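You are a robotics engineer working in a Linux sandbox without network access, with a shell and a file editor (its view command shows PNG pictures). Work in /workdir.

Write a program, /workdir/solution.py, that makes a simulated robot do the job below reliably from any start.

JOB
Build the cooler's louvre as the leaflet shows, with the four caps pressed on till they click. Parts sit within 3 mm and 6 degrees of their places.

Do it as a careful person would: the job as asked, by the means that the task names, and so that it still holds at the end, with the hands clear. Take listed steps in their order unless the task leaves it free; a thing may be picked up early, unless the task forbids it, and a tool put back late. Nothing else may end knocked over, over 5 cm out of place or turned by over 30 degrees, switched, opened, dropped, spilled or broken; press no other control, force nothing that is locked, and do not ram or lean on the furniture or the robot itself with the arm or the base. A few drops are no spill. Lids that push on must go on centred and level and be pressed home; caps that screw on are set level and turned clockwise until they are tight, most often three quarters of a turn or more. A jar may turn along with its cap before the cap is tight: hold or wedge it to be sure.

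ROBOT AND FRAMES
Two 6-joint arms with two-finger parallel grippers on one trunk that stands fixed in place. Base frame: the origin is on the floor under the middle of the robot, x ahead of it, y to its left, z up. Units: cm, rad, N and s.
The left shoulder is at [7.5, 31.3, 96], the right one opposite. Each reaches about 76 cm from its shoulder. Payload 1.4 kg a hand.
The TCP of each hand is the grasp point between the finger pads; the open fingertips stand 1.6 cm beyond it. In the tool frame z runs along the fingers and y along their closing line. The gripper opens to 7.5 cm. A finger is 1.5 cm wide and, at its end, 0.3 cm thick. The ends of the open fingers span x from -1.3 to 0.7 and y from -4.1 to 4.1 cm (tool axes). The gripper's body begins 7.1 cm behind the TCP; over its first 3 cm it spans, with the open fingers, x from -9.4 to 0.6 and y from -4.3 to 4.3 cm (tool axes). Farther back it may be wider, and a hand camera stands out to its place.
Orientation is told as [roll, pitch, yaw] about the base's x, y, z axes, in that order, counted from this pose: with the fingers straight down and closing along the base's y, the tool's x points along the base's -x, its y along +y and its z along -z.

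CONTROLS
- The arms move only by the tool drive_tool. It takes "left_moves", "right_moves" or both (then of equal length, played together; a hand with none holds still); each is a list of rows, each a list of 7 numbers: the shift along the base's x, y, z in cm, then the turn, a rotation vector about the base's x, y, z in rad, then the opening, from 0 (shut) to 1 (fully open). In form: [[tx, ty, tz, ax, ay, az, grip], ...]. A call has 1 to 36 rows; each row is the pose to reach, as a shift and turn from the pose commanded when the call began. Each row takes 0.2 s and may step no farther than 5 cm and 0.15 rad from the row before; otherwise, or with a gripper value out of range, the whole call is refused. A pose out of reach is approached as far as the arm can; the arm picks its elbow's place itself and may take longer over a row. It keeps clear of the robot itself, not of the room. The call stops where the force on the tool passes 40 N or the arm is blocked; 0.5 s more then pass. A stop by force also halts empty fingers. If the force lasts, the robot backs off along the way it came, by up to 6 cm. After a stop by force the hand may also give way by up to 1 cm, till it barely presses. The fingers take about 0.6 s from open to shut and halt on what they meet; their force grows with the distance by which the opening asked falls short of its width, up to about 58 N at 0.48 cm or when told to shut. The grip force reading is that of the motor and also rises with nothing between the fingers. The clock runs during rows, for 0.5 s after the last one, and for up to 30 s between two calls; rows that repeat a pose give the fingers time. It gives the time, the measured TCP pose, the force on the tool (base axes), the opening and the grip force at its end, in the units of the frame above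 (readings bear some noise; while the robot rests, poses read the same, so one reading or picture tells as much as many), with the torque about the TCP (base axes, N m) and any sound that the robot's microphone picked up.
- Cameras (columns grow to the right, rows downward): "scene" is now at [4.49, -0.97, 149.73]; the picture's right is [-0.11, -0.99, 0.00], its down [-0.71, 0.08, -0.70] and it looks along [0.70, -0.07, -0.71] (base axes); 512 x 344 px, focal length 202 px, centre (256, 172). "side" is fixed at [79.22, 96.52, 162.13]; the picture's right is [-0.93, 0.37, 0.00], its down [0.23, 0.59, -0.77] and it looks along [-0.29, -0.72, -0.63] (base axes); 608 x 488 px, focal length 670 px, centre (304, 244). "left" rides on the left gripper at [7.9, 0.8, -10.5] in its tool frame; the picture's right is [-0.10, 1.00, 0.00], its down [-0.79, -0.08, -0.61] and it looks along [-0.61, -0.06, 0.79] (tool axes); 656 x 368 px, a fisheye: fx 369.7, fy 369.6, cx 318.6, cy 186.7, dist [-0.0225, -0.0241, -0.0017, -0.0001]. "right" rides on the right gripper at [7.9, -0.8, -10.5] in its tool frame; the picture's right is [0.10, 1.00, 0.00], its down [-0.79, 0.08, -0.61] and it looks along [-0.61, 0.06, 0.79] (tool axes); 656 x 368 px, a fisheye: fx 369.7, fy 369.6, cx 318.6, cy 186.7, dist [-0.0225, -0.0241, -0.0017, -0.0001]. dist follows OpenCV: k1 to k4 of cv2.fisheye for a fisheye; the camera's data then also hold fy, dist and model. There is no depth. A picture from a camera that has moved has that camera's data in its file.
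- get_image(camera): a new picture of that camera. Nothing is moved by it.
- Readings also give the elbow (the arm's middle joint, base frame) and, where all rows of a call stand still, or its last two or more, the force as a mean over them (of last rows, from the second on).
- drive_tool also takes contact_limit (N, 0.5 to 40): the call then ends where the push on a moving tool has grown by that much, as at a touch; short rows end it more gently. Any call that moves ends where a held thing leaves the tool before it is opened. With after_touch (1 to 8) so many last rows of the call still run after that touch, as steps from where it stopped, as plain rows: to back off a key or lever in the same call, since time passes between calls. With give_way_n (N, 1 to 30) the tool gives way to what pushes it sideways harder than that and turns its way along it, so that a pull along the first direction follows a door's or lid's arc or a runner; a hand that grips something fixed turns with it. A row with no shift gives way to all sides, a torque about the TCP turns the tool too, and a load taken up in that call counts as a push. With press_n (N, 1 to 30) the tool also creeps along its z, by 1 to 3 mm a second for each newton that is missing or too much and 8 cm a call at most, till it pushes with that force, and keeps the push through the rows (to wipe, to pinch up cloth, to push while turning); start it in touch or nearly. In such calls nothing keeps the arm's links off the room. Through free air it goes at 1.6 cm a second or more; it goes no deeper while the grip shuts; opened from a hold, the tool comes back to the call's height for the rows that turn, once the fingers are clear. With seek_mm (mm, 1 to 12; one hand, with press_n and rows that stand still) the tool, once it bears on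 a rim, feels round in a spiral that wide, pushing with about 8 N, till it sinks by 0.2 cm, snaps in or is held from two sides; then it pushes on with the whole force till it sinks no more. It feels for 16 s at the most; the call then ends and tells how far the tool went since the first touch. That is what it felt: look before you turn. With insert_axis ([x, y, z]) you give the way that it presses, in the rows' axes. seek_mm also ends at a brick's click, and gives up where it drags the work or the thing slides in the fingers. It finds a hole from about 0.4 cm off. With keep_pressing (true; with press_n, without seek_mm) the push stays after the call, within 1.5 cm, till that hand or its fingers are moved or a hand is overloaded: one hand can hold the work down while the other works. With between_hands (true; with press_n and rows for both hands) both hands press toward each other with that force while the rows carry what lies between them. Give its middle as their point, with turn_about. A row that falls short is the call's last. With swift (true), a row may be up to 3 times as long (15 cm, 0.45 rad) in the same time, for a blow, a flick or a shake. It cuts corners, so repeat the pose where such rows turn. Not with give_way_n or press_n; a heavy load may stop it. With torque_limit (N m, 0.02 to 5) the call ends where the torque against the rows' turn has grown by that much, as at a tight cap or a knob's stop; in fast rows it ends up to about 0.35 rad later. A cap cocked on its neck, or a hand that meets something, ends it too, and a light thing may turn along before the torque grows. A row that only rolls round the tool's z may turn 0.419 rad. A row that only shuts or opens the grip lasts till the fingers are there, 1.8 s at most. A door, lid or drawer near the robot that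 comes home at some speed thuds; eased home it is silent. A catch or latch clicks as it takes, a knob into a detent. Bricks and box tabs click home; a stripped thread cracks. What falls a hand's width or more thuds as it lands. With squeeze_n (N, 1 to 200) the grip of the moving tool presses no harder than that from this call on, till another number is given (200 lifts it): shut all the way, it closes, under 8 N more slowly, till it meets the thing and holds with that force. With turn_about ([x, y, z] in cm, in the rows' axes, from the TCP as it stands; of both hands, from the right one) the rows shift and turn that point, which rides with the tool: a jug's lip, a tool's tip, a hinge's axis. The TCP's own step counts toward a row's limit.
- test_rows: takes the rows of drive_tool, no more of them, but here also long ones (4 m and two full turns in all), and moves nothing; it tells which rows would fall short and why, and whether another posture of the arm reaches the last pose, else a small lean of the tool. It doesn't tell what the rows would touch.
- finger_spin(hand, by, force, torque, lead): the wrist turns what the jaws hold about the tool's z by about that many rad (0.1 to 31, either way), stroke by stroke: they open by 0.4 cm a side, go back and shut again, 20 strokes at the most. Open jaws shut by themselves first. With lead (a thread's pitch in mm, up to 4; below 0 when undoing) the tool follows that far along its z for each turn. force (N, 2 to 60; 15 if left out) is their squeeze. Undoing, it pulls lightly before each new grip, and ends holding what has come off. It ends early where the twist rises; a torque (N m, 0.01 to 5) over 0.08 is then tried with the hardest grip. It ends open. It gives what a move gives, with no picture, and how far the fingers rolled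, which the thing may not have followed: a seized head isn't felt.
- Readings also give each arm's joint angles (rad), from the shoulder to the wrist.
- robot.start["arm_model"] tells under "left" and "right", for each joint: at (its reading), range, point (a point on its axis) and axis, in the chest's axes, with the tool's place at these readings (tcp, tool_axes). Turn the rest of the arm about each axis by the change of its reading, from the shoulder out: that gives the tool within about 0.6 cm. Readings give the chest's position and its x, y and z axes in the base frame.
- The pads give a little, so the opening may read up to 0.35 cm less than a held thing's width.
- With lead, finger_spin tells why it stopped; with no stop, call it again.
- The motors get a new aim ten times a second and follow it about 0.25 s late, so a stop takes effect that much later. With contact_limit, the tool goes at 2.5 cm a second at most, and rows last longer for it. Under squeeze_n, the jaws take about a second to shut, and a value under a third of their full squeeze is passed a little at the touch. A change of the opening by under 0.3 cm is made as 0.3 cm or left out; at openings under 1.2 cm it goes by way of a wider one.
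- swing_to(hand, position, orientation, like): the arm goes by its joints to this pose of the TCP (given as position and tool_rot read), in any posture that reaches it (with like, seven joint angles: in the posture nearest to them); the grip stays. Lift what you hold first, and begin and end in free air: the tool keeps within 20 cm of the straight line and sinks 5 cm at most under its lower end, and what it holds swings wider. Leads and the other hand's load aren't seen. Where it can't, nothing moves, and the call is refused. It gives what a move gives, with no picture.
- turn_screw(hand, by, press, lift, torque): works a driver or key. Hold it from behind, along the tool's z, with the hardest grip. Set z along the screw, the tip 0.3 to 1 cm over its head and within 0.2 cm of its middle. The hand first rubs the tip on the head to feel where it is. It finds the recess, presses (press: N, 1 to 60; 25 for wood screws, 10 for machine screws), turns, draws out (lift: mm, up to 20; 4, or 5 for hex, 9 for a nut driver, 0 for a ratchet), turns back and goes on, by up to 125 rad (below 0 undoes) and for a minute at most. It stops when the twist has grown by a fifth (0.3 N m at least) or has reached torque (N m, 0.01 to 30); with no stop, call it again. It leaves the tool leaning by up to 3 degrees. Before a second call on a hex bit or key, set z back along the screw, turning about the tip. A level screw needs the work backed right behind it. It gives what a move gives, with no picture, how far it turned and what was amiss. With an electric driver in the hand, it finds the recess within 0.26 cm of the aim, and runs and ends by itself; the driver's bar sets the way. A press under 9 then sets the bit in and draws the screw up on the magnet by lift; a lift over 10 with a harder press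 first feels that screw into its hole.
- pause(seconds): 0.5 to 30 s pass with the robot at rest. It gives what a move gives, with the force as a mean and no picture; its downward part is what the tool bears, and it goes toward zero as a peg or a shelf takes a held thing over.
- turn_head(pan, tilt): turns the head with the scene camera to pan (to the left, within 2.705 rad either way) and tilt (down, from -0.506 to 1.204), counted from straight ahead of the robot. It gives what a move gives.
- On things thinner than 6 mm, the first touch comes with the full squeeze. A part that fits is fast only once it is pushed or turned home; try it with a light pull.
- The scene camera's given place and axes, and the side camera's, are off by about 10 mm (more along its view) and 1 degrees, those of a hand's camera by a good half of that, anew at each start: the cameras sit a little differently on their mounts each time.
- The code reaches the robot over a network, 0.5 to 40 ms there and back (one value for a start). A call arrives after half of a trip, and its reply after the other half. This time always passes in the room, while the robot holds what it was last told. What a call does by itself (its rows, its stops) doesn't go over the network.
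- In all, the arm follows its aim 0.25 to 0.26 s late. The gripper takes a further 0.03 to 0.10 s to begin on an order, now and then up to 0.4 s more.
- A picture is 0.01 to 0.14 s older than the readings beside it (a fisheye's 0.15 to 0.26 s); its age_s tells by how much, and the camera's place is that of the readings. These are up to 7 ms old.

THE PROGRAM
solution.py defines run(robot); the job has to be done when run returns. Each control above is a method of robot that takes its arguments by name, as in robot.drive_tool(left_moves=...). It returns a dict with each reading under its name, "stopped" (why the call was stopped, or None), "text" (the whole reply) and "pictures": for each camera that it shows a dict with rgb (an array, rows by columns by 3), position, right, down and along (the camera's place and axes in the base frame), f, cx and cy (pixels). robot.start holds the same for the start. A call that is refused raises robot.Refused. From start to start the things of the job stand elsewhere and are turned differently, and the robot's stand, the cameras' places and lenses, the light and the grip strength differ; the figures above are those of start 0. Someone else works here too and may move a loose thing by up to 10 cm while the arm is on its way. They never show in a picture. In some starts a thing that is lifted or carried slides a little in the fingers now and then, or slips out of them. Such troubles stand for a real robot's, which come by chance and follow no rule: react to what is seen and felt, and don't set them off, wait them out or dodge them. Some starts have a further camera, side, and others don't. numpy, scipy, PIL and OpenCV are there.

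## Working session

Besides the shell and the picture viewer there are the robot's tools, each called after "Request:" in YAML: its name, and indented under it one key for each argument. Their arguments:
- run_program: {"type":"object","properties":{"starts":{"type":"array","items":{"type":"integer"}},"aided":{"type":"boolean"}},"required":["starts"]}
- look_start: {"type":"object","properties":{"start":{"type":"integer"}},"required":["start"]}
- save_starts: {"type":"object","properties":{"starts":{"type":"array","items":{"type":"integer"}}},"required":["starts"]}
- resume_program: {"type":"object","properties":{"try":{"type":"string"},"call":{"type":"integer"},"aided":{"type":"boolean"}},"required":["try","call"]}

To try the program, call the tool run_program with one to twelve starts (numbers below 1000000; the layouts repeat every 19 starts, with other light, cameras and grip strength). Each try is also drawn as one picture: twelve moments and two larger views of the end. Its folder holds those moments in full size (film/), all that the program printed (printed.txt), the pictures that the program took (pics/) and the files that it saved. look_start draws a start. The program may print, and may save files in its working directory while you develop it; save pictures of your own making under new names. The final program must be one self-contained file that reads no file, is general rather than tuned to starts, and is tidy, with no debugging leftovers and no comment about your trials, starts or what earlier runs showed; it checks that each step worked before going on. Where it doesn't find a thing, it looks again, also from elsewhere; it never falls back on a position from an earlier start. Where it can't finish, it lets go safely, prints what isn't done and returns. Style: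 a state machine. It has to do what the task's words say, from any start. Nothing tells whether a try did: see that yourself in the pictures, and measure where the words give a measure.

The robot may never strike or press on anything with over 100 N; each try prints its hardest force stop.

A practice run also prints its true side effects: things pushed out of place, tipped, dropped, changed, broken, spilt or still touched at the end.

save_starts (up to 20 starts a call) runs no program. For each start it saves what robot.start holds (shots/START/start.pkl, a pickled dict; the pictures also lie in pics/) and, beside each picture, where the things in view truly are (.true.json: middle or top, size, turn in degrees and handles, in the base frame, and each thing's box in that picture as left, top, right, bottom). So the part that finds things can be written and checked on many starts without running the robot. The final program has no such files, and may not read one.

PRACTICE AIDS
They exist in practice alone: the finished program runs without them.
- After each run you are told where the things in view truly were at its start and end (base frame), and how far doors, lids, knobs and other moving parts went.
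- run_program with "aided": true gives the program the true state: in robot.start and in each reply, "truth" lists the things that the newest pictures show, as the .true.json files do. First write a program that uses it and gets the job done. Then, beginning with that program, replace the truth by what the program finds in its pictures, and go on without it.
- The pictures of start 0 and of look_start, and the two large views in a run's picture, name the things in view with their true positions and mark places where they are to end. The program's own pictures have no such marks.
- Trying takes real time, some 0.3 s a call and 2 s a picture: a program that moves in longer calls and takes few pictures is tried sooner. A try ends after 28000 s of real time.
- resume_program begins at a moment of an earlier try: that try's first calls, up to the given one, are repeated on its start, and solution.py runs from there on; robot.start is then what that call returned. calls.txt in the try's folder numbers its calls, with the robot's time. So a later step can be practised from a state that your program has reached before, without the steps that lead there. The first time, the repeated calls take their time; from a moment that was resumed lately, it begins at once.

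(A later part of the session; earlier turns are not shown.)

```bash
cd /workdir && cat src/a_geom.py src/b_shape.py src/c_view.py src/d_fit.py
```

```text
import copy

import cv2
import numpy as np
from scipy import ndimage
from scipy.spatial import ConvexHull, cKDTree
from scipy.spatial.distance import cdist
from scipy.spatial.transform import Rotation

# ---------------------------------------------------------------- rigid poses

EX, EY, EZ = np.eye(3)
DOWN = np.diag([-1.0, 1.0, -1.0])      # the tool's axes at roll = pitch = yaw = 0
DEG = np.pi / 180


def unit(v):
    return v / np.maximum(np.linalg.norm(v, axis=-1, keepdims=True), 1e-12)


def turn(vector):
    return cv2.Rodrigues(np.array(vector, float))[0]


def turn_of(rot):
    return Rotation.from_matrix(rot).as_rotvec()


def pose(position=(0, 0, 0), rot=None):
    T = np.eye(4)
    T[:3, 3] = position
    if rot is not None:
        T[:3, :3] = rot
    return T


def level(position, yaw=0.0):
    return pose(position, turn(EZ * yaw))


def inv(T):
    return pose(-T[:3, :3].T @ T[:3, 3], T[:3, :3].T)


def apply(T, points):
    if T.ndim == 2:
        return np.asarray(points, float) @ T[:3, :3].T + T[:3, 3]
    return points @ np.swapaxes(T[..., :3, :3], -1, -2) + T[..., None, :3, 3]


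def nudge(step):
    """The pose for six numbers: a shift and a rotation vector."""
    return pose(step[:3], turn(step[3:]))


def step_of(T):
    return np.r_[T[:3, 3], turn_of(T[:3, :3])]


def shifted(T, shift):
    T = T.copy()
    T[..., :3, 3] += shift
    return T


def change(start, end):
    """The shift and turn from one pose to another, in the base's axes."""
    return np.r_[end[:3, 3] - start[:3, 3], turn_of(end[:3, :3] @ start[:3, :3].T)]


def changed(T, step):
    return pose(T[:3, 3] + step[:3], turn(step[3:]) @ T[:3, :3])


def yaw_of(T):
    return np.arctan2(T[1, 0], T[0, 0])


def wrap(angle, period=2 * np.pi):
    return (angle + period / 2) % period - period / 2


def grid(*axes):
    return np.stack(np.meshgrid(*axes, indexing="ij"), -1).reshape(-1, len(axes))


def span(half, step):
    n = int(round(half / step))
    return np.arange(-n, n + 1) * step


# ---------------------------------------------------------------- solid models

def box(low, high):
    return grid(*zip(low, high))


def prism(outline, axis, low, high):
    return np.array([np.insert(np.array(p, float), axis, c) for p in outline for c in (low, high)])


class Shape:
    """A union of convex blocks (corner lists) and rods (end, end, radius), with its edges."""

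    def __init__(self, blocks, rods=(), rings=(), pitch=0.2):
        self.rods = [(np.array(a, float), np.array(b, float), r) for a, b, r in rods]
        self.pitch = pitch
        angles = np.arange(10) * np.pi / 5
        round_blocks = [np.vstack([self.circle(end, b - a, r, angles)[0] for end in (a, b)])
                        for a, b, r in self.rods]
        self.blocks = [np.unique(np.array(b, float), axis=0) for b in blocks] + round_blocks
        planes = [np.unique(ConvexHull(b).equations.round(5), axis=0) for b in self.blocks]
        self.planes = np.vstack(planes).astype(np.float32)
        self.firsts = np.cumsum([0] + [len(p) for p in planes[:-1]])
        self.corners = np.vstack(self.blocks)
        solid = self.blocks[:len(blocks)] or self.blocks
        self.core = np.vstack([0.6 * b + 0.4 * b.mean(0) for b in solid])
        points, tangents = [np.zeros((0, 3))], [np.zeros((0, 3))]
        for corners, faces in zip(self.blocks[:len(blocks)], planes):
            on = np.abs(corners @ faces[:, :3].T + faces[:, 3]) < 1e-3
            for i, j in zip(*np.nonzero(np.triu(on.astype(int) @ on.T >= 2, 1))):
                line, way = self._line(corners[i], corners[j])
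                n1, n2 = faces[on[i] & on[j], :3][:2]
                if n1 @ n2 < 0.95:
                    keep = self._is_crease(line, way[0], n1, n2)
                    points.append(line[keep])
                    tangents.append(way[keep])
        for centre, axis, r in list(rings) + [(e, b - a, r) for a, b, r in self.rods for e in (a, b)]:
            count = max(10, int(2 * np.pi * r / pitch))
            line, way = self.circle(centre, axis, r, np.arange(count) * 2 * np.pi / count)
            points.append(line)
            tangents.append(way)
        self.points, self.tangents = np.vstack(points), np.vstack(tangents)

    @staticmethod
    def circle(centre, axis, radius, angles):
        axis = unit(np.array(axis, float))
        u = unit(np.cross(axis, np.eye(3)[np.argmin(np.abs(axis))]))
        out = np.outer(np.cos(angles), u) + np.outer(np.sin(angles), np.cross(axis, u))
        return centre + radius * out, np.cross(axis, out)

    def _line(self, a, b):
        count = max(1, int(np.linalg.norm(b - a) / self.pitch))
        part = (np.arange(count) + 0.5) / count
        return a + np.outer(part, b - a), np.tile(unit(b - a), (count, 1))

    def _is_crease(self, line, way, n1, n2):
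        """False where a neighbouring block buries the edge or continues its face."""
        out = np.linalg.solve(np.array([n1, n2, way]), [[1, 1, -1], [1, -1, 1], [0, 0, 0]]).T
        filled = sum((self.depth(line + 0.02 * o) < 0).astype(int) for o in out)
        return filled % 2 == 0

    def depth(self, points):
        """About the distance of points from the solid, negative inside."""
        return np.maximum.reduceat(points @ self.planes[:, :3].T + self.planes[:, 3], self.firsts, 1).min(1)

    def edges(self, eye):
        """Points and directions along all creases and the rods' outlines as seen from eye."""
        points, tangents = [self.points], [self.tangents]
        for a, b, r in self.rods:
            side = r * unit(np.cross(b - a, eye - a))
            for s in (side, -side):
                line, way = self._line(a + s, b + s)
                points.append(line)
                tangents.append(way)
        return np.vstack(points), np.vstack(tangents)

    def hides(self, eye, points, margin=-0.015):
        """Whether the solid, grown by margin, lies between eye and each point."""
        normals = self.planes[:, :3]
        room = (margin - self.planes[:, 3] - normals @ eye).astype(np.float32)
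        rate = (points - eye).astype(np.float32) @ normals.T
        rate[np.abs(rate) < 1e-7] = 1e-7
        t = room / rate
        enter = np.maximum.reduceat(np.where(rate < 0, t, 0), self.firsts, 1)
        leave = np.minimum.reduceat(np.where(rate > 0, t, 1), self.firsts, 1)
        return (np.maximum(enter, 0) < np.minimum(leave, 1)).any(1)


class Wire:
    """Straight edges alone: (end, end, number of points)."""

    def __init__(self, lines):
        self.points = np.vstack([np.linspace(a, b, n) for a, b, n in lines])
        self.tangents = np.vstack([np.tile(unit(np.subtract(b, a)), (n, 1)) for a, b, n in lines])

    def edges(self, eye):
        return self.points, self.tangents

    def hides(self, eye, points, margin):
        return np.zeros(len(points), bool)


# ---------------------------------------------------------------- pictures

GAMMA = 1.6                             # a blurred edge is steepest at its true place in brightness to this power


def ramp(value, zero, one):
    return np.clip((value - zero) / (one - zero), 0, 1)


class Picture:
    """One fisheye picture of a hand camera; points are in the camera's axes."""

    def __init__(self, data):
        self.rgb = np.asarray(data["rgb"]).astype(np.float32)
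        self.focal = np.float32([data["f"], data["fy"]])
        self.centre = np.float32([data["cx"], data["cy"]])
        self.dist = [float(k) for k in data["dist"]]
        self.size = np.array(self.rgb.shape[1::-1])
        self.tone = np.log(cv2.GaussianBlur(self.rgb, (0, 0), 0.7) + 25)
        self.light = cv2.GaussianBlur(self.rgb ** GAMMA, (0, 0), 0.7)
        self._responses, self._likeness = {}, {}

    def _bend(self, angle):
        k, t = self.dist, angle * angle
        return 1 + t * (k[0] + t * (k[1] + t * (k[2] + t * k[3])))

    def project(self, points):
        radius = np.sqrt(points[..., 0] ** 2 + points[..., 1] ** 2 + 1e-12)
        angle = np.arctan2(radius, points[..., 2])
        scale = angle * self._bend(np.minimum(angle, 1.3)) / radius
        return points[..., :2] * scale[..., None] * self.focal + self.centre

    def rays(self, pixels):
        flat = (np.asarray(pixels, float) - self.centre) / self.focal
        bent = np.maximum(np.linalg.norm(flat, axis=-1), 1e-9)
        angle = bent
        for _ in range(6):
            angle = bent / self._bend(angle)
        return np.concatenate([flat * (np.sin(angle) / bent)[..., None], np.cos(angle)[..., None]], -1)

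    def inside(self, pixels, border=3):
        within = (pixels > border) & (pixels < np.float32(self.size - 1 - border))
        return within[..., 0] & within[..., 1]

    @staticmethod
    def sample(image, pixels):
        shape = pixels.shape[:-1]
        flat = pixels.reshape(len(pixels), -1, 2).astype(np.float32)
        values = cv2.remap(image, flat[..., 0], flat[..., 1], cv2.INTER_LINEAR, borderMode=cv2.BORDER_REPLICATE)
        return values.reshape(shape + image.shape[2:])

    def response(self, blur=0):
        """For eight directions, how much each pixel looks like an edge across that direction."""
        if blur not in self._responses:
            if blur:
                layers = [cv2.GaussianBlur(cv2.dilate(m, np.ones((3, 3))), (0, 0), blur) for m in self.response()]
            else:
                gx, gy = (cv2.Sobel(self.tone, cv2.CV_32F, *order, scale=0.125) for order in ((1, 0), (0, 1)))
                xx, xy, yy = ((a * b).mean(2) for a, b in ((gx, gx), (gx, gy), (gy, gy)))
                floor = 0.012 ** 2 + 3 * np.median(xx + yy)
                across = (np.cos(a) ** 2 * xx + np.sin(2 * a) * xy + np.sin(a) ** 2 * yy
                          for a in np.arange(8) * np.pi / 8)
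                layers = [np.maximum(3 * part - 2 * (xx + yy), 0) / (xx + yy + floor) for part in across]
            self._responses[blur] = np.array(layers, np.float32)
        return self._responses[blur]

    def likeness(self, colour):
        """From 0 to 1, how well each pixel has that colour, judged against the table's wood."""
        if not self._likeness:
            red, green, blue = np.moveaxis(self.tone, -1, 0)
            warm = red - blue
            near = np.s_[:self.size[1] * 2 // 3]
            wood = warm[near] > min(0.25, np.percentile(warm[near], 70))
            wood_warm, wood_red, wood_green = (np.median(m[near][wood]) for m in (warm, red, green))
            plain = ramp(warm, 0.7 * wood_warm, 0.35 * wood_warm) * ramp(warm, -0.45, -0.3)
            blueness = ramp(warm, -0.2, -0.45)
            self._likeness = {
                "blue": blueness,
                "orange": ramp(warm - wood_warm, 0.15, 0.45) * ramp(red - wood_red, -0.25, 0.05),
                "white": plain * ramp(green - wood_green, 0.0, 0.35),
                "cream": ramp(warm, 1.1 * wood_warm, 0.6 * wood_warm) * ramp(green - wood_green, 0.0, 0.3),
                "grey": plain * ramp(green - wood_green, 0.65, 0.4),
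                "black": plain * ramp(red - wood_red, -0.25, -0.55) * (1 - cv2.dilate(blueness, np.ones((5, 5)))),
                "wood": ramp(warm, 0.4 * wood_warm, 0.7 * wood_warm)}
        return self._likeness[colour].astype(np.float32)

    def find_edges(self, pixels, normals, reach):
        """Along each normal, the offset in pixels of the likeliest edge, and a weight from 0 to 1."""
        steps = span(reach + 1.0, 0.5)
        lines = pixels[:, None] + steps[:, None] * normals[:, None]
        along = (normals[:, ::-1] * [1, -1])[:, None]
        profile = sum(self.sample(self.light, lines + k * along) for k in (-1.2, 0, 1.2)) / 3
        mean = profile.mean(1, keepdims=True) + 1
        profile = profile / (GAMMA * mean * (1 + 25 / mean ** (1 / GAMMA)))
        slope = np.sqrt(((profile[:, 2:] - profile[:, :-2]) ** 2).mean(2))
        before, middle, after = slope[:, :-2], slope[:, 1:-1], slope[:, 2:]
        steps = steps[2:-2]
        strength = middle ** 2 / (middle ** 2 + 0.025 ** 2) * ((middle >= before) & (middle >= after))
        best = np.argmax(strength * np.sqrt(middle) * np.exp(-1.5 * (steps / reach) ** 2), 1)
        pick = np.arange(len(best)), best
        curve = np.minimum(before[pick] - 2 * middle[pick] + after[pick], -1e-9)
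        fine = np.clip(0.25 * (before[pick] - after[pick]) / curve, -0.25, 0.25)
        return steps[best] + fine, strength[pick]


# ---------------------------------------------------------------- fitting models to pictures

def direction(normals):
    """Which of eight directions in the picture each normal has."""
    return np.round(np.arctan2(normals[:, 1], normals[:, 0]) * 8 / np.pi).astype(int) % 8


class Sight:
    """A shape at a pose in a picture's camera axes; one that is not used only hides the others."""

    def __init__(self, picture, shape, T, used=True, margin=-0.015, colour=None):
        self.picture, self.shape, self.T = picture, shape, T
        self.used, self.margin, self.colour = used, margin, colour

    def hides(self, points, margin=None):
        back = inv(self.T)
        return self.shape.hides(back[:3, 3], apply(back, points), self.margin if margin is None else margin)

    def in_view(self, points, sights):
        """Which of the points (shape's axes) lie in the picture, with no other shape before them."""
        seen = apply(self.T, points)
        free = (seen[:, 2] > 1) & self.picture.inside(self.picture.project(seen))
        for other in sights:
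            if other.picture is self.picture and other is not self and free.any():
                free[free] = ~other.hides(seen[free])
        return free

    def outline(self, sights, most=700):
        """The visible edge points (shape's axes) and their normals in the picture."""
        picture = self.picture
        points, tangents = self.shape.edges(inv(self.T)[:3, 3])
        seen = apply(self.T, points)
        pixels = picture.project(seen)
        way = picture.project(apply(self.T, points + 0.05 * tangents)) - pixels
        size = 0.05 * picture.focal[0] / np.linalg.norm(seen, axis=1)
        index = np.nonzero((seen[:, 2] > 1) & picture.inside(pixels) & (np.linalg.norm(way, axis=1) > 0.15 * size))[0]
        index = index[::max(1, len(index) // (4 * most))]
        if len(index):
            index = index[~self.hides(seen[index], -0.015)]
        index = index[self.in_view(points[index], sights)]
        normals = unit(way[index, ::-1] * [1, -1])
        if len(index) > 1:
            i, j = cKDTree(pixels[index]).query_pairs(3.0, output_type="ndarray").T
            apart = np.abs(((pixels[index[i]] - pixels[index[j]]) * normals[i]).sum(1))
            twin = (np.abs((normals[i] * normals[j]).sum(1)) > 0.85) & (apart > 0.8) & (apart < 2.0)
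            single = ~np.isin(np.arange(len(index)), np.r_[i[twin], j[twin]])
            if single.mean() > 0.3:
                index, normals = index[single], normals[single]
        keep = np.unique(np.linspace(0, len(index) - 1, min(most, len(index))).astype(int))
        return points[index[keep]], normals[keep]

    def pixels(self, points):
        return self.picture.project(apply(self.T, points))

    def ends_score(self, sights, axis, shifts):
        """How well a long shape's ends lie on the picture, for each shift along its axis."""
        points, normals = self.outline(sights)
        along = points @ axis
        way = unit(self.pixels(points + 0.05 * axis) - self.pixels(points))
        ends = (np.abs((way * normals).sum(1)) > 0.4) & (np.abs(along) > 0.7 * (self.shape.corners @ axis).max())
        if not ends.any():
            return np.zeros(len(shifts))
        moved, outward = points[ends] + shifts[:, None, None] * axis, 0.25 * np.sign(along[ends, None]) * axis
        u, v = np.moveaxis(np.clip(self.pixels(moved) + 0.5, 0, self.picture.size - 1).astype(int), -1, 0)
        inner, outer = (self.picture.sample(self.picture.likeness(self.colour), self.pixels(moved - s * outward)) for s in SIDES)
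        return (self.picture.response(0.8)[direction(normals[ends]), v, u] + 0.7 * (inner - outer)).sum(1)


def search(scene, start, offsets, blur, most=120):
    """How well scene(start + offset) lies on its pictures, for each offset; shifts are taken as linear."""
    sights = scene(start)
    moved = [scene(start + 1e-3 * e) if offsets[:, k].any() else sights for k, e in enumerate(np.eye(len(start)))]
    offsets = offsets.astype(np.float32)

    def cells(n, points):
        picture, seen = sights[n].picture, apply(sights[n].T, points)
        rates = np.array([(apply(m[n].T, points) - seen) / 1e-3 for m in moved], np.float32)
        pixels = picture.project(seen.astype(np.float32) + np.tensordot(offsets, rates, 1))
        u, v = np.moveaxis(np.clip(pixels + 0.5, 0, picture.size - 1).astype(np.int32), -1, 0)
        return v, u, picture.inside(pixels, 1)

    total, count = np.zeros(len(offsets)), 0
    for n, sight in enumerate(sights):
        points, normals = sight.outline(sights, most) if sight.used else ((), ())
        if len(points) < 4:
            continue
        v, u, inside = cells(n, points)
        score = np.where(inside, sight.picture.response(blur)[direction(normals), v, u], 0.2).mean(1)
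        core = sight.shape.core[sight.in_view(sight.shape.core, sights)][:most] if sight.colour else ()
        if len(core):
            v, u, inside = cells(n, core)
            score += 0.4 * np.where(inside, sight.picture.likeness(sight.colour)[v, u], 0.5).mean(1)
        total += len(points) * score
        count += len(points)
    return total / max(count, 1)


def home_in(scene, start, sigma, tries=4000):
    """The numbers, within a few sigma of start, at which the scene lies best on its pictures."""
    random = np.random.default_rng(0)
    x = start
    for scale, blur, count in ((1.2, 3.0, tries), (0.4, 1.5, tries // 3), (0.15, 0.8, tries // 5)):
        offsets = random.standard_normal((count, len(x))) * sigma * scale
        offsets[0] = 0
        strain = (((x + offsets - start) / np.maximum(sigma, 1e-6)) ** 2).sum(1)
        x = x + offsets[np.argmax(search(scene, x, offsets, blur) - 0.002 * strain)]
    return x


class Fit:
    """Adjusts the numbers x of scene(x) till its shapes lie on the edges of their pictures.

    Beforehand x is zero, give or take sigma. Afterwards `match` tells for each sight the share
    of its edge points that lie on an edge, and `count` how many there are."""

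    def __init__(self, scene, sigma, start=None, reaches=(4, 3, 2, 2, 1.5)):
        sigma = np.asarray(sigma, float)
        x = np.zeros(len(sigma)) if start is None else np.array(start, float)
        outlines = None
        for stage, reach in enumerate(reaches):
            sights = scene(x)
            if stage % 2 == 0:
                outlines = {n: s.outline(sights) for n, s in enumerate(sights) if s.used}
            moved = [scene(x + 1e-4 * e) for e in np.eye(len(x))]
            self.match, self.count = np.zeros(len(sights)), np.zeros(len(sights), int)
            rows, misses, weights = [np.zeros((0, len(x)))], [[]], [[]]
            for n, (points, normals) in outlines.items():
                if len(points) < 4:
                    continue
                pixels = sights[n].pixels(points)
                miss, weight = sights[n].picture.find_edges(pixels, normals, max(reach, 2.0))
                rates = [((m[n].pixels(points) - pixels) * normals).sum(1) / 1e-4 for m in moved]
                self.match[n], self.count[n] = np.mean(weight * (np.abs(miss) < 1.0)), len(points)
                rows.append(np.array(rates).T)
                misses.append(miss)
                alike = np.abs(normals @ normals.T) > 0.92
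                weights.append(weight / (1 + alike.sum(1) / 20))
            rows, misses, weights = np.vstack(rows), np.hstack(misses), np.hstack(weights)
            step = np.zeros(len(x))
            for _ in range(5):
                trust = weights / (1 + ((misses - rows @ step) / (0.35 * reach)) ** 2) ** 2 / 0.4 ** 2
                self.information = rows.T @ (trust[:, None] * rows) + np.diag(sigma ** -2.0)
                step = np.linalg.solve(self.information, rows.T @ (trust * misses) - x / sigma ** 2)
            x = x + step
        self.x, self.sights = x, scene(x)
        self.covariance = np.linalg.inv(self.information)
        self.quality = self.match @ self.count / max(self.count.sum(), 1)
```

```bash
cd /workdir && cat src/e_kin.py src/f_parts.py src/g_hand.py
```

```text
# ---------------------------------------------------------------- kinematics of an arm

BASES = {"left": np.array([6.0, 30.0, 96.0]), "right": np.array([6.0, -30.0, 96.0])}
SHOULDER, UPPER, FORE, LINK = 2.0, 26.4, np.hypot(24.5, 6.0), 7.4
WRIST_TO_TCP = np.array([4.4, 0.0, 16.63])
# Joints: heading, shoulder, elbow (0 is straight), wrist pitch, wrist yaw, roll.
LOWEST = np.array([-2.5, -1.536, 0.0, -1.296, -1.536, -2.059])
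HIGHEST = np.array([2.5, 2.059, 2.8, 1.776, 1.536, 2.059])


def about(axis, angles):
    """Rotations about a coordinate axis, one for each angle."""
    i, j = (axis + 1) % 3, (axis + 2) % 3
    rot = np.zeros(np.shape(angles) + (3, 3))
    rot[..., axis, axis] = 1
    rot[..., i, i] = rot[..., j, j] = np.cos(angles)
    rot[..., j, i] = np.sin(angles)
    rot[..., i, j] = -rot[..., j, i]
    return rot


def poses(positions, rots):
    T = np.zeros(np.shape(rots)[:-2] + (4, 4))
    T[..., :3, :3], T[..., :3, 3], T[..., 3, 3] = rots, positions, 1
    return T


def skeleton(side, joints):
    """The places of shoulder, elbow and the two wrist joints."""
    slopes = np.cumsum(joints[..., 1:4], -1)
    lengths = np.array([UPPER, FORE, LINK])
    out, up = (np.insert(np.cumsum(lengths * f(slopes), -1), 0, 0, -1) for f in (np.sin, np.cos))
    heading = joints[..., :1]
    return BASES[side] + np.stack([(out + SHOULDER) * np.cos(heading), (out + SHOULDER) * np.sin(heading), up], -1)


def forward(side, joints):
    q = np.moveaxis(joints, -1, 0)
    rots = about(2, q[0]) @ about(1, q[1] + q[2] + q[3] - np.pi) @ about(0, q[4]) @ about(2, q[5]) @ DOWN
    return poses(skeleton(side, joints)[..., 3, :] + rots @ WRIST_TO_TCP, rots)


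def inverse(side, T):
    """The joints for tool poses, and the arm's reach to spare in cm (negative out of reach)."""
    wrist = T[..., :3, 3] - T[..., :3, :3] @ WRIST_TO_TCP - BASES[side]
    heading = np.arctan2(wrist[..., 1], wrist[..., 0])
    M = about(2, -heading) @ T[..., :3, :3] @ DOWN
    pitch = np.arctan2(M[..., 0, 2], M[..., 2, 2])
    out = np.hypot(wrist[..., 0], wrist[..., 1]) - SHOULDER + LINK * np.sin(pitch)
    up = wrist[..., 2] + LINK * np.cos(pitch)
    distance = np.hypot(out, up)
    elbow = np.arccos(np.clip((distance ** 2 - UPPER ** 2 - FORE ** 2) / (2 * UPPER * FORE), -1, 1))
    shoulder = np.arctan2(out, up) - np.arctan2(FORE * np.sin(elbow), UPPER + FORE * np.cos(elbow))
    joints = np.stack([heading, shoulder, elbow, pitch + np.pi - shoulder - elbow,
                       -np.arcsin(np.clip(M[..., 1, 2], -1, 1)), np.arctan2(M[..., 1, 0], M[..., 1, 1])], -1)
    return joints, UPPER + FORE - distance


def jacobian(side, joints):
    """Shift (cm) and turn of the tool in the base's axes per radian of each joint, a row a joint."""
    T = forward(side, joints)
    return np.array([change(T, moved) / 1e-5 for moved in forward(side, joints + 1e-5 * np.eye(6))])


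# ---------------------------------------------------------------- the parts (cm, each from the middle of its foot)

SIDES = (1, -1)
SLOTS = (np.arange(8) - 3.5) * 2.8      # the vanes' places along the frame
RAIL, RAIL_TOP = 7.5, 3.9               # the rails' middle lines, across the frame, and their height
POST, POST_TOP = 12.2, 6.1              # the posts' places along the rails, and their height
BOARD = 0.6                             # the jig's board under the frame
TABLE_GUESS = 74.0                      # where the search for the frame begins
HALF_TURN = level((0, 0, 0), np.pi)


class Kind:
    """A sort of thing: shape and colour for pictures, boxes to keep clear of, and its foot's height at rest."""

    def __init__(self, name, shape, colour, boxes, foot):
        self.name, self.shape, self.colour, self.foot = name, shape, colour, foot
        boxes = np.sort(np.array(boxes, float), axis=1)
        self.middles, self.halves = boxes.mean(1), (boxes[:, 1] - boxes[:, 0]) / 2
        self.hull = box(boxes[:, 0].min(0), boxes[:, 1].max(0))
        self.axis = np.eye(3)[np.argmax(self.hull[-1] - self.hull[0])]
        self.sight_points = grid(*(a + (b - a) * np.array([0, 0.04, 0.15, 0.5, 0.85, 0.96, 1] if b - a > 6 else [0, 1])
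                                   for a, b in zip(*self.hull[[0, -1]])))
        self.skin = np.vstack([grid(*(np.linspace(a, b, int((b - a) / 2.5) + 2) for a, b in zip(*ends)))
                               for ends in boxes])

    def distance(self, points):
        out = np.abs(points[:, None] - self.middles) - self.halves
        return (np.linalg.norm(np.maximum(out, 0), axis=2) + np.minimum(out.max(2), 0)).min(1)


def frame_kind():
    blocks, rods = [], []
    boxes = [((-15.0, -9.8, -BOARD), (15.0, 9.8, 0.0))]
    for s in SIDES:
        blocks.append(box((-13.4, s * 6.8, 0), (13.4, s * 8.2, 3.1)))
        for a, b in zip(np.r_[-13.4, SLOTS + 0.31], np.r_[SLOTS - 0.31, 13.4]):
            first = [(a, RAIL_TOP)] if a == -13.4 else [(a, RAIL_TOP - 0.2), (a + 0.2, RAIL_TOP)]
            last = [(b, RAIL_TOP)] if b == 13.4 else [(b, RAIL_TOP - 0.2), (b - 0.2, RAIL_TOP)]
            blocks.append(prism([(a, 3.1), (b, 3.1)] + first + last, 1, s * 6.8, s * 8.2))
        blocks.append(box((s * 12.4, -6.8, 0), (s * 13.4, 6.8, 3.5)))
        rods += [((t * POST, s * RAIL, RAIL_TOP), (t * POST, s * RAIL, POST_TOP - 0.12), 0.275) for t in SIDES]
        boxes += [((-13.4, s * 6.8, 0), (13.4, s * 8.2, RAIL_TOP)), ((s * 12.4, -8.2, 0), (s * 13.4, 8.2, 3.5)),
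                  ((-15.0, s * 8.2, 0), (15.0, s * 9.8, 1.1)), ((s * 13.4, -9.8, 0), (s * 15.0, 9.8, 1.1))]
        boxes += [((t * POST - 0.3, s * RAIL - 0.3, 0), (t * POST + 0.3, s * RAIL + 0.3, POST_TOP)) for t in SIDES]
    return Kind("frame", Shape(blocks, rods, pitch=0.25), "grey", boxes, BOARD)


def vane_kind():
    blocks = [box((-0.15, -6.62, 0), (0.15, 6.62, 1.8))]
    blocks += [prism([(s * 0.7, 1.8), (s * 6.62, 1.8), (s * 6.62, 3.4), (s * 0.9, 3.4), (s * 0.7, 3.2)], 0, -0.15, 0.15)
               for s in SIDES]
    rods = [((0, s * 6.62, 2.6), (0, s * 8.1, 2.6), 0.27) for s in SIDES]
    boxes = [((-0.15, -6.6, 0), (0.15, 6.6, 3.4)), ((-0.25, -8.1, 2.35), (0.25, 8.1, 2.85))]
    return Kind("vane", Shape(blocks, rods, pitch=0.15), "cream", boxes, 0.6)


def link_kind():
    body, knob = ((-10.8, -0.6, 0), (10.8, 0.6, 2.0)), ((-0.95, -0.55, 2.0), (0.95, 0.55, 4.2))
    blocks = [box((-10.8, -0.6, 0.8), body[1]), box(*knob)]
    blocks += [box((a, -0.6, 0), (b, 0.6, 0.8)) for a, b in zip(np.r_[-10.8, SLOTS + 0.2], np.r_[SLOTS - 0.2, 10.8])]
    return Kind("link bar", Shape(blocks), "orange", [body, knob], 0.0)


def strip_kind():
    body = (-13.0, -0.7, 0), (13.0, 0.7, 1.0)
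    shape = Shape([box((-12.985, -0.685, 0.015), (12.985, 0.685, 0.985))], rings=[((s * POST, 0, 1.0), EZ, 0.32) for s in SIDES], pitch=0.12)
    shape.core = grid(span(12, 1.0), [0.0], [0.5])
    return Kind("keeper strip", shape, "blue", [body], 1.2)


FRAME, VANE, LINK_BAR, STRIP = frame_kind(), vane_kind(), link_kind(), strip_kind()
CAP = Kind("cap", Shape([], [((0, 0, 0), (0, 0, 1.43), 0.8)], pitch=0.1), "black",
           [((-0.75, -0.75, 0), (0.75, 0.75, 1.6))], 0.0)
LOUVRE = Kind("louvre", None, None, [((-13.4, -8.2, 0), (13.4, 8.2, 5.2))], BOARD)
STAND = Kind("vane stand", None, None, [((-11.5, -5.0, 0), (11.5, 5.0, 1.5))], 0.0)
REST = Kind("strip rest", None, None,
            [((s * 6.5, -4.5, 0), (s * 7.5, 4.5, 1.2)) for s in SIDES] + [((-7, -0.5, 0), (7, 0.5, 1.2))], 0.0)


# ---------------------------------------------------------------- the gripper (tool axes)

FULL = 7.5                              # the widest opening
# A finger's cross-sections: z, how far it reaches back along x, and its thickness.
FINGER = np.array([(1.6, -0.6, 0.15), (1.3, -1.3, 0.2), (-1.04, -2.94, 0.62), (-5.13, -5.8, 2.32), (-6.0, -6.4, 2.32)])
FRONT = 0.68
FINGER_SHAPES = [Shape([np.vstack([box((back, 0, z), (FRONT, s * thick, z)) for z, back, thick in sections])
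                        for sections in (FINGER[:3], FINGER[2:])], pitch=9) for s in SIDES]
CARRIAGE_SHAPE = Shape([box((-9.4, -6.2, -9.0), (0.75, 6.2, -5.9))], pitch=9)
BODY_SHAPE = Shape([], [((-4.4, 0, -8.0), (-4.4, 0, -22.0), 4.2), ((0, 0, -12.0), (9.0, 0, -10.5), 1.3)], pitch=9)


def finger_edges(width):
    """The edges of the fingers that their own camera sees plainly."""
    lines = [((FRONT, 0.2, 1.28), (FRONT, 0.58, -0.83), 16), ((FRONT, 0.72, -1.286), (FRONT, 2.066, -4.516), 24),
             ((FRONT, 0.045, 1.6), (FRONT, 0.1, 1.6), 2)]
    if width > 3:
        lines.append(((-1.7, 0.006, 0.76), (-4.783, 0.048, -3.72), 24))
    return Wire([((a + EY * width / 2) * [1, s, 1], (b + EY * width / 2) * [1, s, 1], n)
                 for a, b, n in lines for s in SIDES])


# ---------------------------------------------------------------- an arm with its gripper and camera

RUN_UP = np.array([0.022, 0.03, 0.024, -0.034, -0.034, 0.026])       # more than friction and backlash take up
# A way's last rows: the share of the run-up still to go, and the share of the descent made.
ENDING = np.array([[1, 1, 0.65, 0.35, 0.15, 0.04, 0, 0, 0, 0, 0, 0], [0, 0, 0, 0, 0.1, 0.25, 0.45, 0.65, 0.8, 0.92, 1, 1]])
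STIFFNESS = np.array([80.0, 80.0, 80.0, 15.0, 15.0, 15.0])           # N m per radian


class ArmModel:
    """How the true arms depart from their readings, learnt from sightings of the frame.

    For each arm: six joint offsets, two sags and a shift; for both: the trunk's shift and turn."""

    MEAN = [0, 0.003, -0.015, 0.02, 0, 0, 0.008, 0.003, 0, 0, 0]
    SIGMA = [0.015, 0.012, 0.02, 0.03, 0.03, 0.06, 0.008, 0.01, 0.25, 0.25, 0.25]
    PLAY = np.array([0.15, 0.15, 0.15, 0.008, 0.008, 0.008])         # what the model leaves over

    def __init__(self):
        self.x = np.r_[self.MEAN, self.MEAN, np.zeros(4)]
        self.doubt = np.diag(np.r_[self.SIGMA, self.SIGMA, 4, 4, 2, 0.06] ** 2)

    @staticmethod
    def _terms(side, joints, x):
        own = x[:11] if side == "left" else x[11:22]
        lean = np.sin(np.cumsum(joints[..., 1:4], -1))
        offsets = own[:6] + 0 * joints
        offsets[..., 1] += own[6] * (lean @ [1.0, 0.7, 0.2] - 1.2)
        offsets[..., 3] += own[7] * lean[..., 2]
        return offsets, level(x[22:25] + own[8:], x[25])

    def pose_at(self, side, joints, x=None):
        """The tool's true poses for these readings of the joints."""
        offsets, trunk = self._terms(side, joints, self.x if x is None else x)
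        return trunk @ forward(side, joints + offsets)

    def bones(self, side, joints):
        offsets, trunk = self._terms(side, joints, self.x)
        return apply(trunk, skeleton(side, joints + offsets))

    def joints_for(self, side, T):
        """The joints' readings for true poses, and the room to spare in cm (negative out of reach)."""
        joints, spare = inverse(side, inv(self._terms(side, np.zeros(6), self.x)[1]) @ T)
        joints = joints - self._terms(side, joints, self.x)[0]
        room = np.minimum(joints - LOWEST, HIGHEST - joints)[..., [0, 1, 3, 4, 5]].min(-1)
        return joints, np.minimum(spare, 25 * (room - 0.04))

    def learn(self, side, joints, T, covariance):
        """Takes in that the tool truly stood at T at these readings."""
        x = self.x
        for _ in range(2):
            back = inv(self.pose_at(side, joints, x))
            rates = np.array([step_of(back @ self.pose_at(side, joints, x + 1e-5 * e)) for e in np.eye(len(x))]).T / 1e-5
            spread = rates @ self.doubt @ rates.T + covariance + np.diag(self.PLAY ** 2)
            gain = self.doubt @ rates.T @ np.linalg.inv(spread)
            x = self.x + gain @ (step_of(back @ T) + rates @ (x - self.x))
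        self.x = x
        self.doubt += np.diag((0.02 * np.r_[self.SIGMA, self.SIGMA, np.zeros(4)]) ** 2) - gain @ rates @ self.doubt


def gripper_sights(picture, T, width):
    """A gripper as things that hide, with T the tool's pose in the camera's axes."""
    fingers = [Sight(picture, shape, T @ pose(EY * s * width / 2), False, 0.1) for s, shape in zip(SIDES, FINGER_SHAPES)]
    return fingers + [Sight(picture, CARRIAGE_SHAPE, T, False, 0.1)]


class View:
    """A picture with the joints, the tool's pose and the opening that go with it."""

    def __init__(self, hand, data):
        self.hand, self.picture = hand, Picture(data)
        self.joints, self.tool, self.width = hand.joints, hand.T, hand.width
        self._free = None

    @property
    def camera(self):
        return self.tool @ self.hand.mount

    def gripper(self):
        """The camera's own gripper, as things that hide."""
        return gripper_sights(self.picture, inv(self.hand.mount), self.width)

    def free(self, pixels):
        """Whether pixels lie in the picture and beside the gripper."""
        if self._free is None:
            size = self.picture.size
            rays = 30 * self.picture.rays(grid(np.arange(2, size[1], 4), np.arange(2, size[0], 4))[:, ::-1])
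            self._free = np.float32(~np.any([s.hides(rays, 0.2) for s in self.gripper()], 0)).reshape(size[::-1] // 4)
        return (self.picture.sample(self._free, (pixels - 2) / 4) > 0.99) & self.picture.inside(pixels)


class Hand:
    """T is the tool's true pose as best known; aim is the pose that the robot was last told."""

    def __init__(self, robot, side, model):
        self.robot, self.side, self.model = robot, side, model
        self.residual, self.lag = np.eye(4), np.zeros(6)
        self.opening, self.load, self.parked = FULL, None, False
        self.take(robot.start)
        self.aim = self.read
        data = robot.start["pictures"][side]
        axes = Rotation.from_matrix(np.transpose([data["right"], data["down"], data["along"]])).as_matrix()
        self.mount = inv(self.read) @ pose(data["position"], axes)
        self.first_view = View(self, data)

    def take(self, reply):
        def reading(name):
            return np.array(reply[f"{self.side}_{name}"])

        self.reply = reply
        self.read = pose(reading("position"), Rotation.from_euler("xyz", reading("tool_rot")).as_matrix() @ DOWN)
        self.joints = inverse(self.side, self.read)[0]
        self.width = float(reading("width"))
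        self.force = reading("mean force" if f"{self.side}_mean force" in reply else "wrist_force")

    # ------------------------------------------------------------ readings against truth

    def pose_at(self, joints):
        return self.model.pose_at(self.side, joints)

    def joints_for(self, T):
        return self.model.joints_for(self.side, T)

    @property
    def T(self):
        return self.pose_at(self.joints) @ self.residual

    def calibrate(self, views):
        """Finds the camera's place on the hand from the fingers' edges."""
        wires = [finger_edges(view.width) for view in views]

        def scene(x):
            return [Sight(view.picture, wire, inv(self.mount @ nudge(x))) for view, wire in zip(views, wires)]

        x = np.zeros(6)
        for steps, blur in ((((1.6, 0.16), (1.2, 0.12), (2.4, 0.4)), 3.0), (((0.3, 0.05), (0.2, 0.04), (0.6, 0.15)), 0.8)):
            offsets = grid(*(span(*s) for s in steps), [0], [0], [0])
            x = x + offsets[np.argmax(search(scene, x, offsets, blur))]
        fit = Fit(scene, [0.6, 0.6, 1.0, 0.008, 0.008, 0.008], x, reaches=(6, 5, 4, 3, 2, 2))
        if fit.quality > 0.35:
            self.mount = self.mount @ nudge(fit.x)
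        return fit.quality

    # ------------------------------------------------------------ pictures

    def view(self):
        return View(self, self.robot.get_image(camera=self.side)["pictures"][self.side])

    # ------------------------------------------------------------ moving

    def play(self, rows, openings=None, **options):
        """Sends poses as rows; False if the robot stopped short."""
        openings = np.broadcast_to(self.opening if openings is None else openings, len(rows))
        for first in range(0, len(rows), 36):
            part = slice(first, first + 36)
            moves = [[*change(self.aim, T).tolist(), float(w / FULL)] for T, w in zip(rows[part], openings[part])]
            self.take(self.robot.drive_tool(**{f"{self.side}_moves": moves}, **options))
            self.aim, self.opening = rows[part][-1], float(openings[part][-1])
            if self.reply["stopped"] or "out of reach" in self.reply["text"]:
                note("STOP", self.side, self.reply["stopped"], self.reply["text"][:150])  #D
                self.aim = self.read
                return False
        return True

    def _aim_for(self, T):
        """The joints to ask for, so that the tool truly comes to rest at T."""
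        read = forward(self.side, self.joints_for(T @ inv(self.residual))[0])
        joints = inverse(self.side, changed(read, self.lag))[0]
        return np.clip(joints, LOWEST + [0, 0, 0.13, 0.01, 0.01, 0.01], HIGHEST - 0.01)

    def _rows(self, stations, pace):
        """Rows from the present aim through joint stations, easing in and out, pace cm a row at most."""
        stations = np.vstack([inverse(self.side, self.aim)[0], stations])
        dense = np.vstack([np.linspace(a, b, 12, endpoint=False) for a, b in zip(stations, stations[1:])] + [stations[-1]])
        T = forward(self.side, dense)
        steps = np.maximum(np.linalg.norm(np.diff(T[:, :3, 3], axis=0), axis=1),
                           25 * np.linalg.norm(np.diff(T[:, :3, :3], axis=0), axis=(1, 2))) + 1e-6
        way = np.r_[0, np.cumsum(steps)]
        count = int(way[-1] / pace) + 1
        speed = np.minimum(1, (np.minimum(np.arange(count + 2), np.arange(count + 2)[::-1]) + 1) / 2.5)
        marks = np.cumsum(speed) / speed.sum() * way[-1]
        return np.array([np.interp(marks, way, column) for column in dense.T]).T

    def settle(self, T, via=(), opening=None, drop=0.0):
        """Goes to T by way of joint stations, the last `drop` cm straight down. Every joint ends its way in
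        the same sense each time, so that friction and backlash leave the same lag, which is allowed for."""
        top, goal = self._aim_for(shifted(T, drop * EZ)), self._aim_for(T)
        if drop and self.T[2, 3] < T[2, 3] + drop - 0.3:
            via = [top]
        behind, down = ENDING[:, :None if drop else 7]
        ending = np.clip(top - np.outer(behind, RUN_UP) + np.outer(down, goal - top), LOWEST + 0.005, HIGHEST - 0.005)
        done = self.play(forward(self.side, np.vstack([self._rows([*via, ending[0]], 4.0), ending[1:]])), opening)
        if done and np.linalg.norm(self.force) < 4:
            news = change(self.read, self.aim) - self.lag
            self.lag = self.lag + news * (1.0 if np.linalg.norm(news[:3]) > 0.45 else 0.45)
        return done

    def home(self, T, points, tolerance, drop):
        """Settles at T again and again, till the readings put the points (tool axes) close enough."""
        for attempt in range(8):
            self.settle(T, drop=drop)
            miss = np.abs(apply(self.T, points) - apply(T, points)).max(0)
            if miss[:2].max() < tolerance * (1 + attempt / 8) and miss[2] < 0.18:
                break
        note("home", attempt + 1, miss)  #D

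    def press(self, force):
        """Asks each joint for as much more as it gives under that downward force (N)."""
        joints = inverse(self.side, self.aim)[0]
        more = jacobian(self.side, self.joints)[:, 2] * -force / 100 / STIFFNESS
        count = int(abs(force) / 2.5) + 1
        return self.play(forward(self.side, joints + np.outer(np.minimum(np.arange(1, count + 3) / count, 1), more)))

    def slide(self, T, pace=0.5, opening=None):
        """Goes to T in a straight line."""
        start = self.aim
        step = change(start, forward(self.side, self._aim_for(T)))
        count = int(max(np.linalg.norm(step[:3]), 30 * np.linalg.norm(step[3:])) / pace) + 1
        return self.play([changed(start, step * min(1, k / count)) for k in range(1, count + 2)], opening)

    def grip(self, opening, **options):
        return self.play([self.aim] * 2, opening, **options)
```

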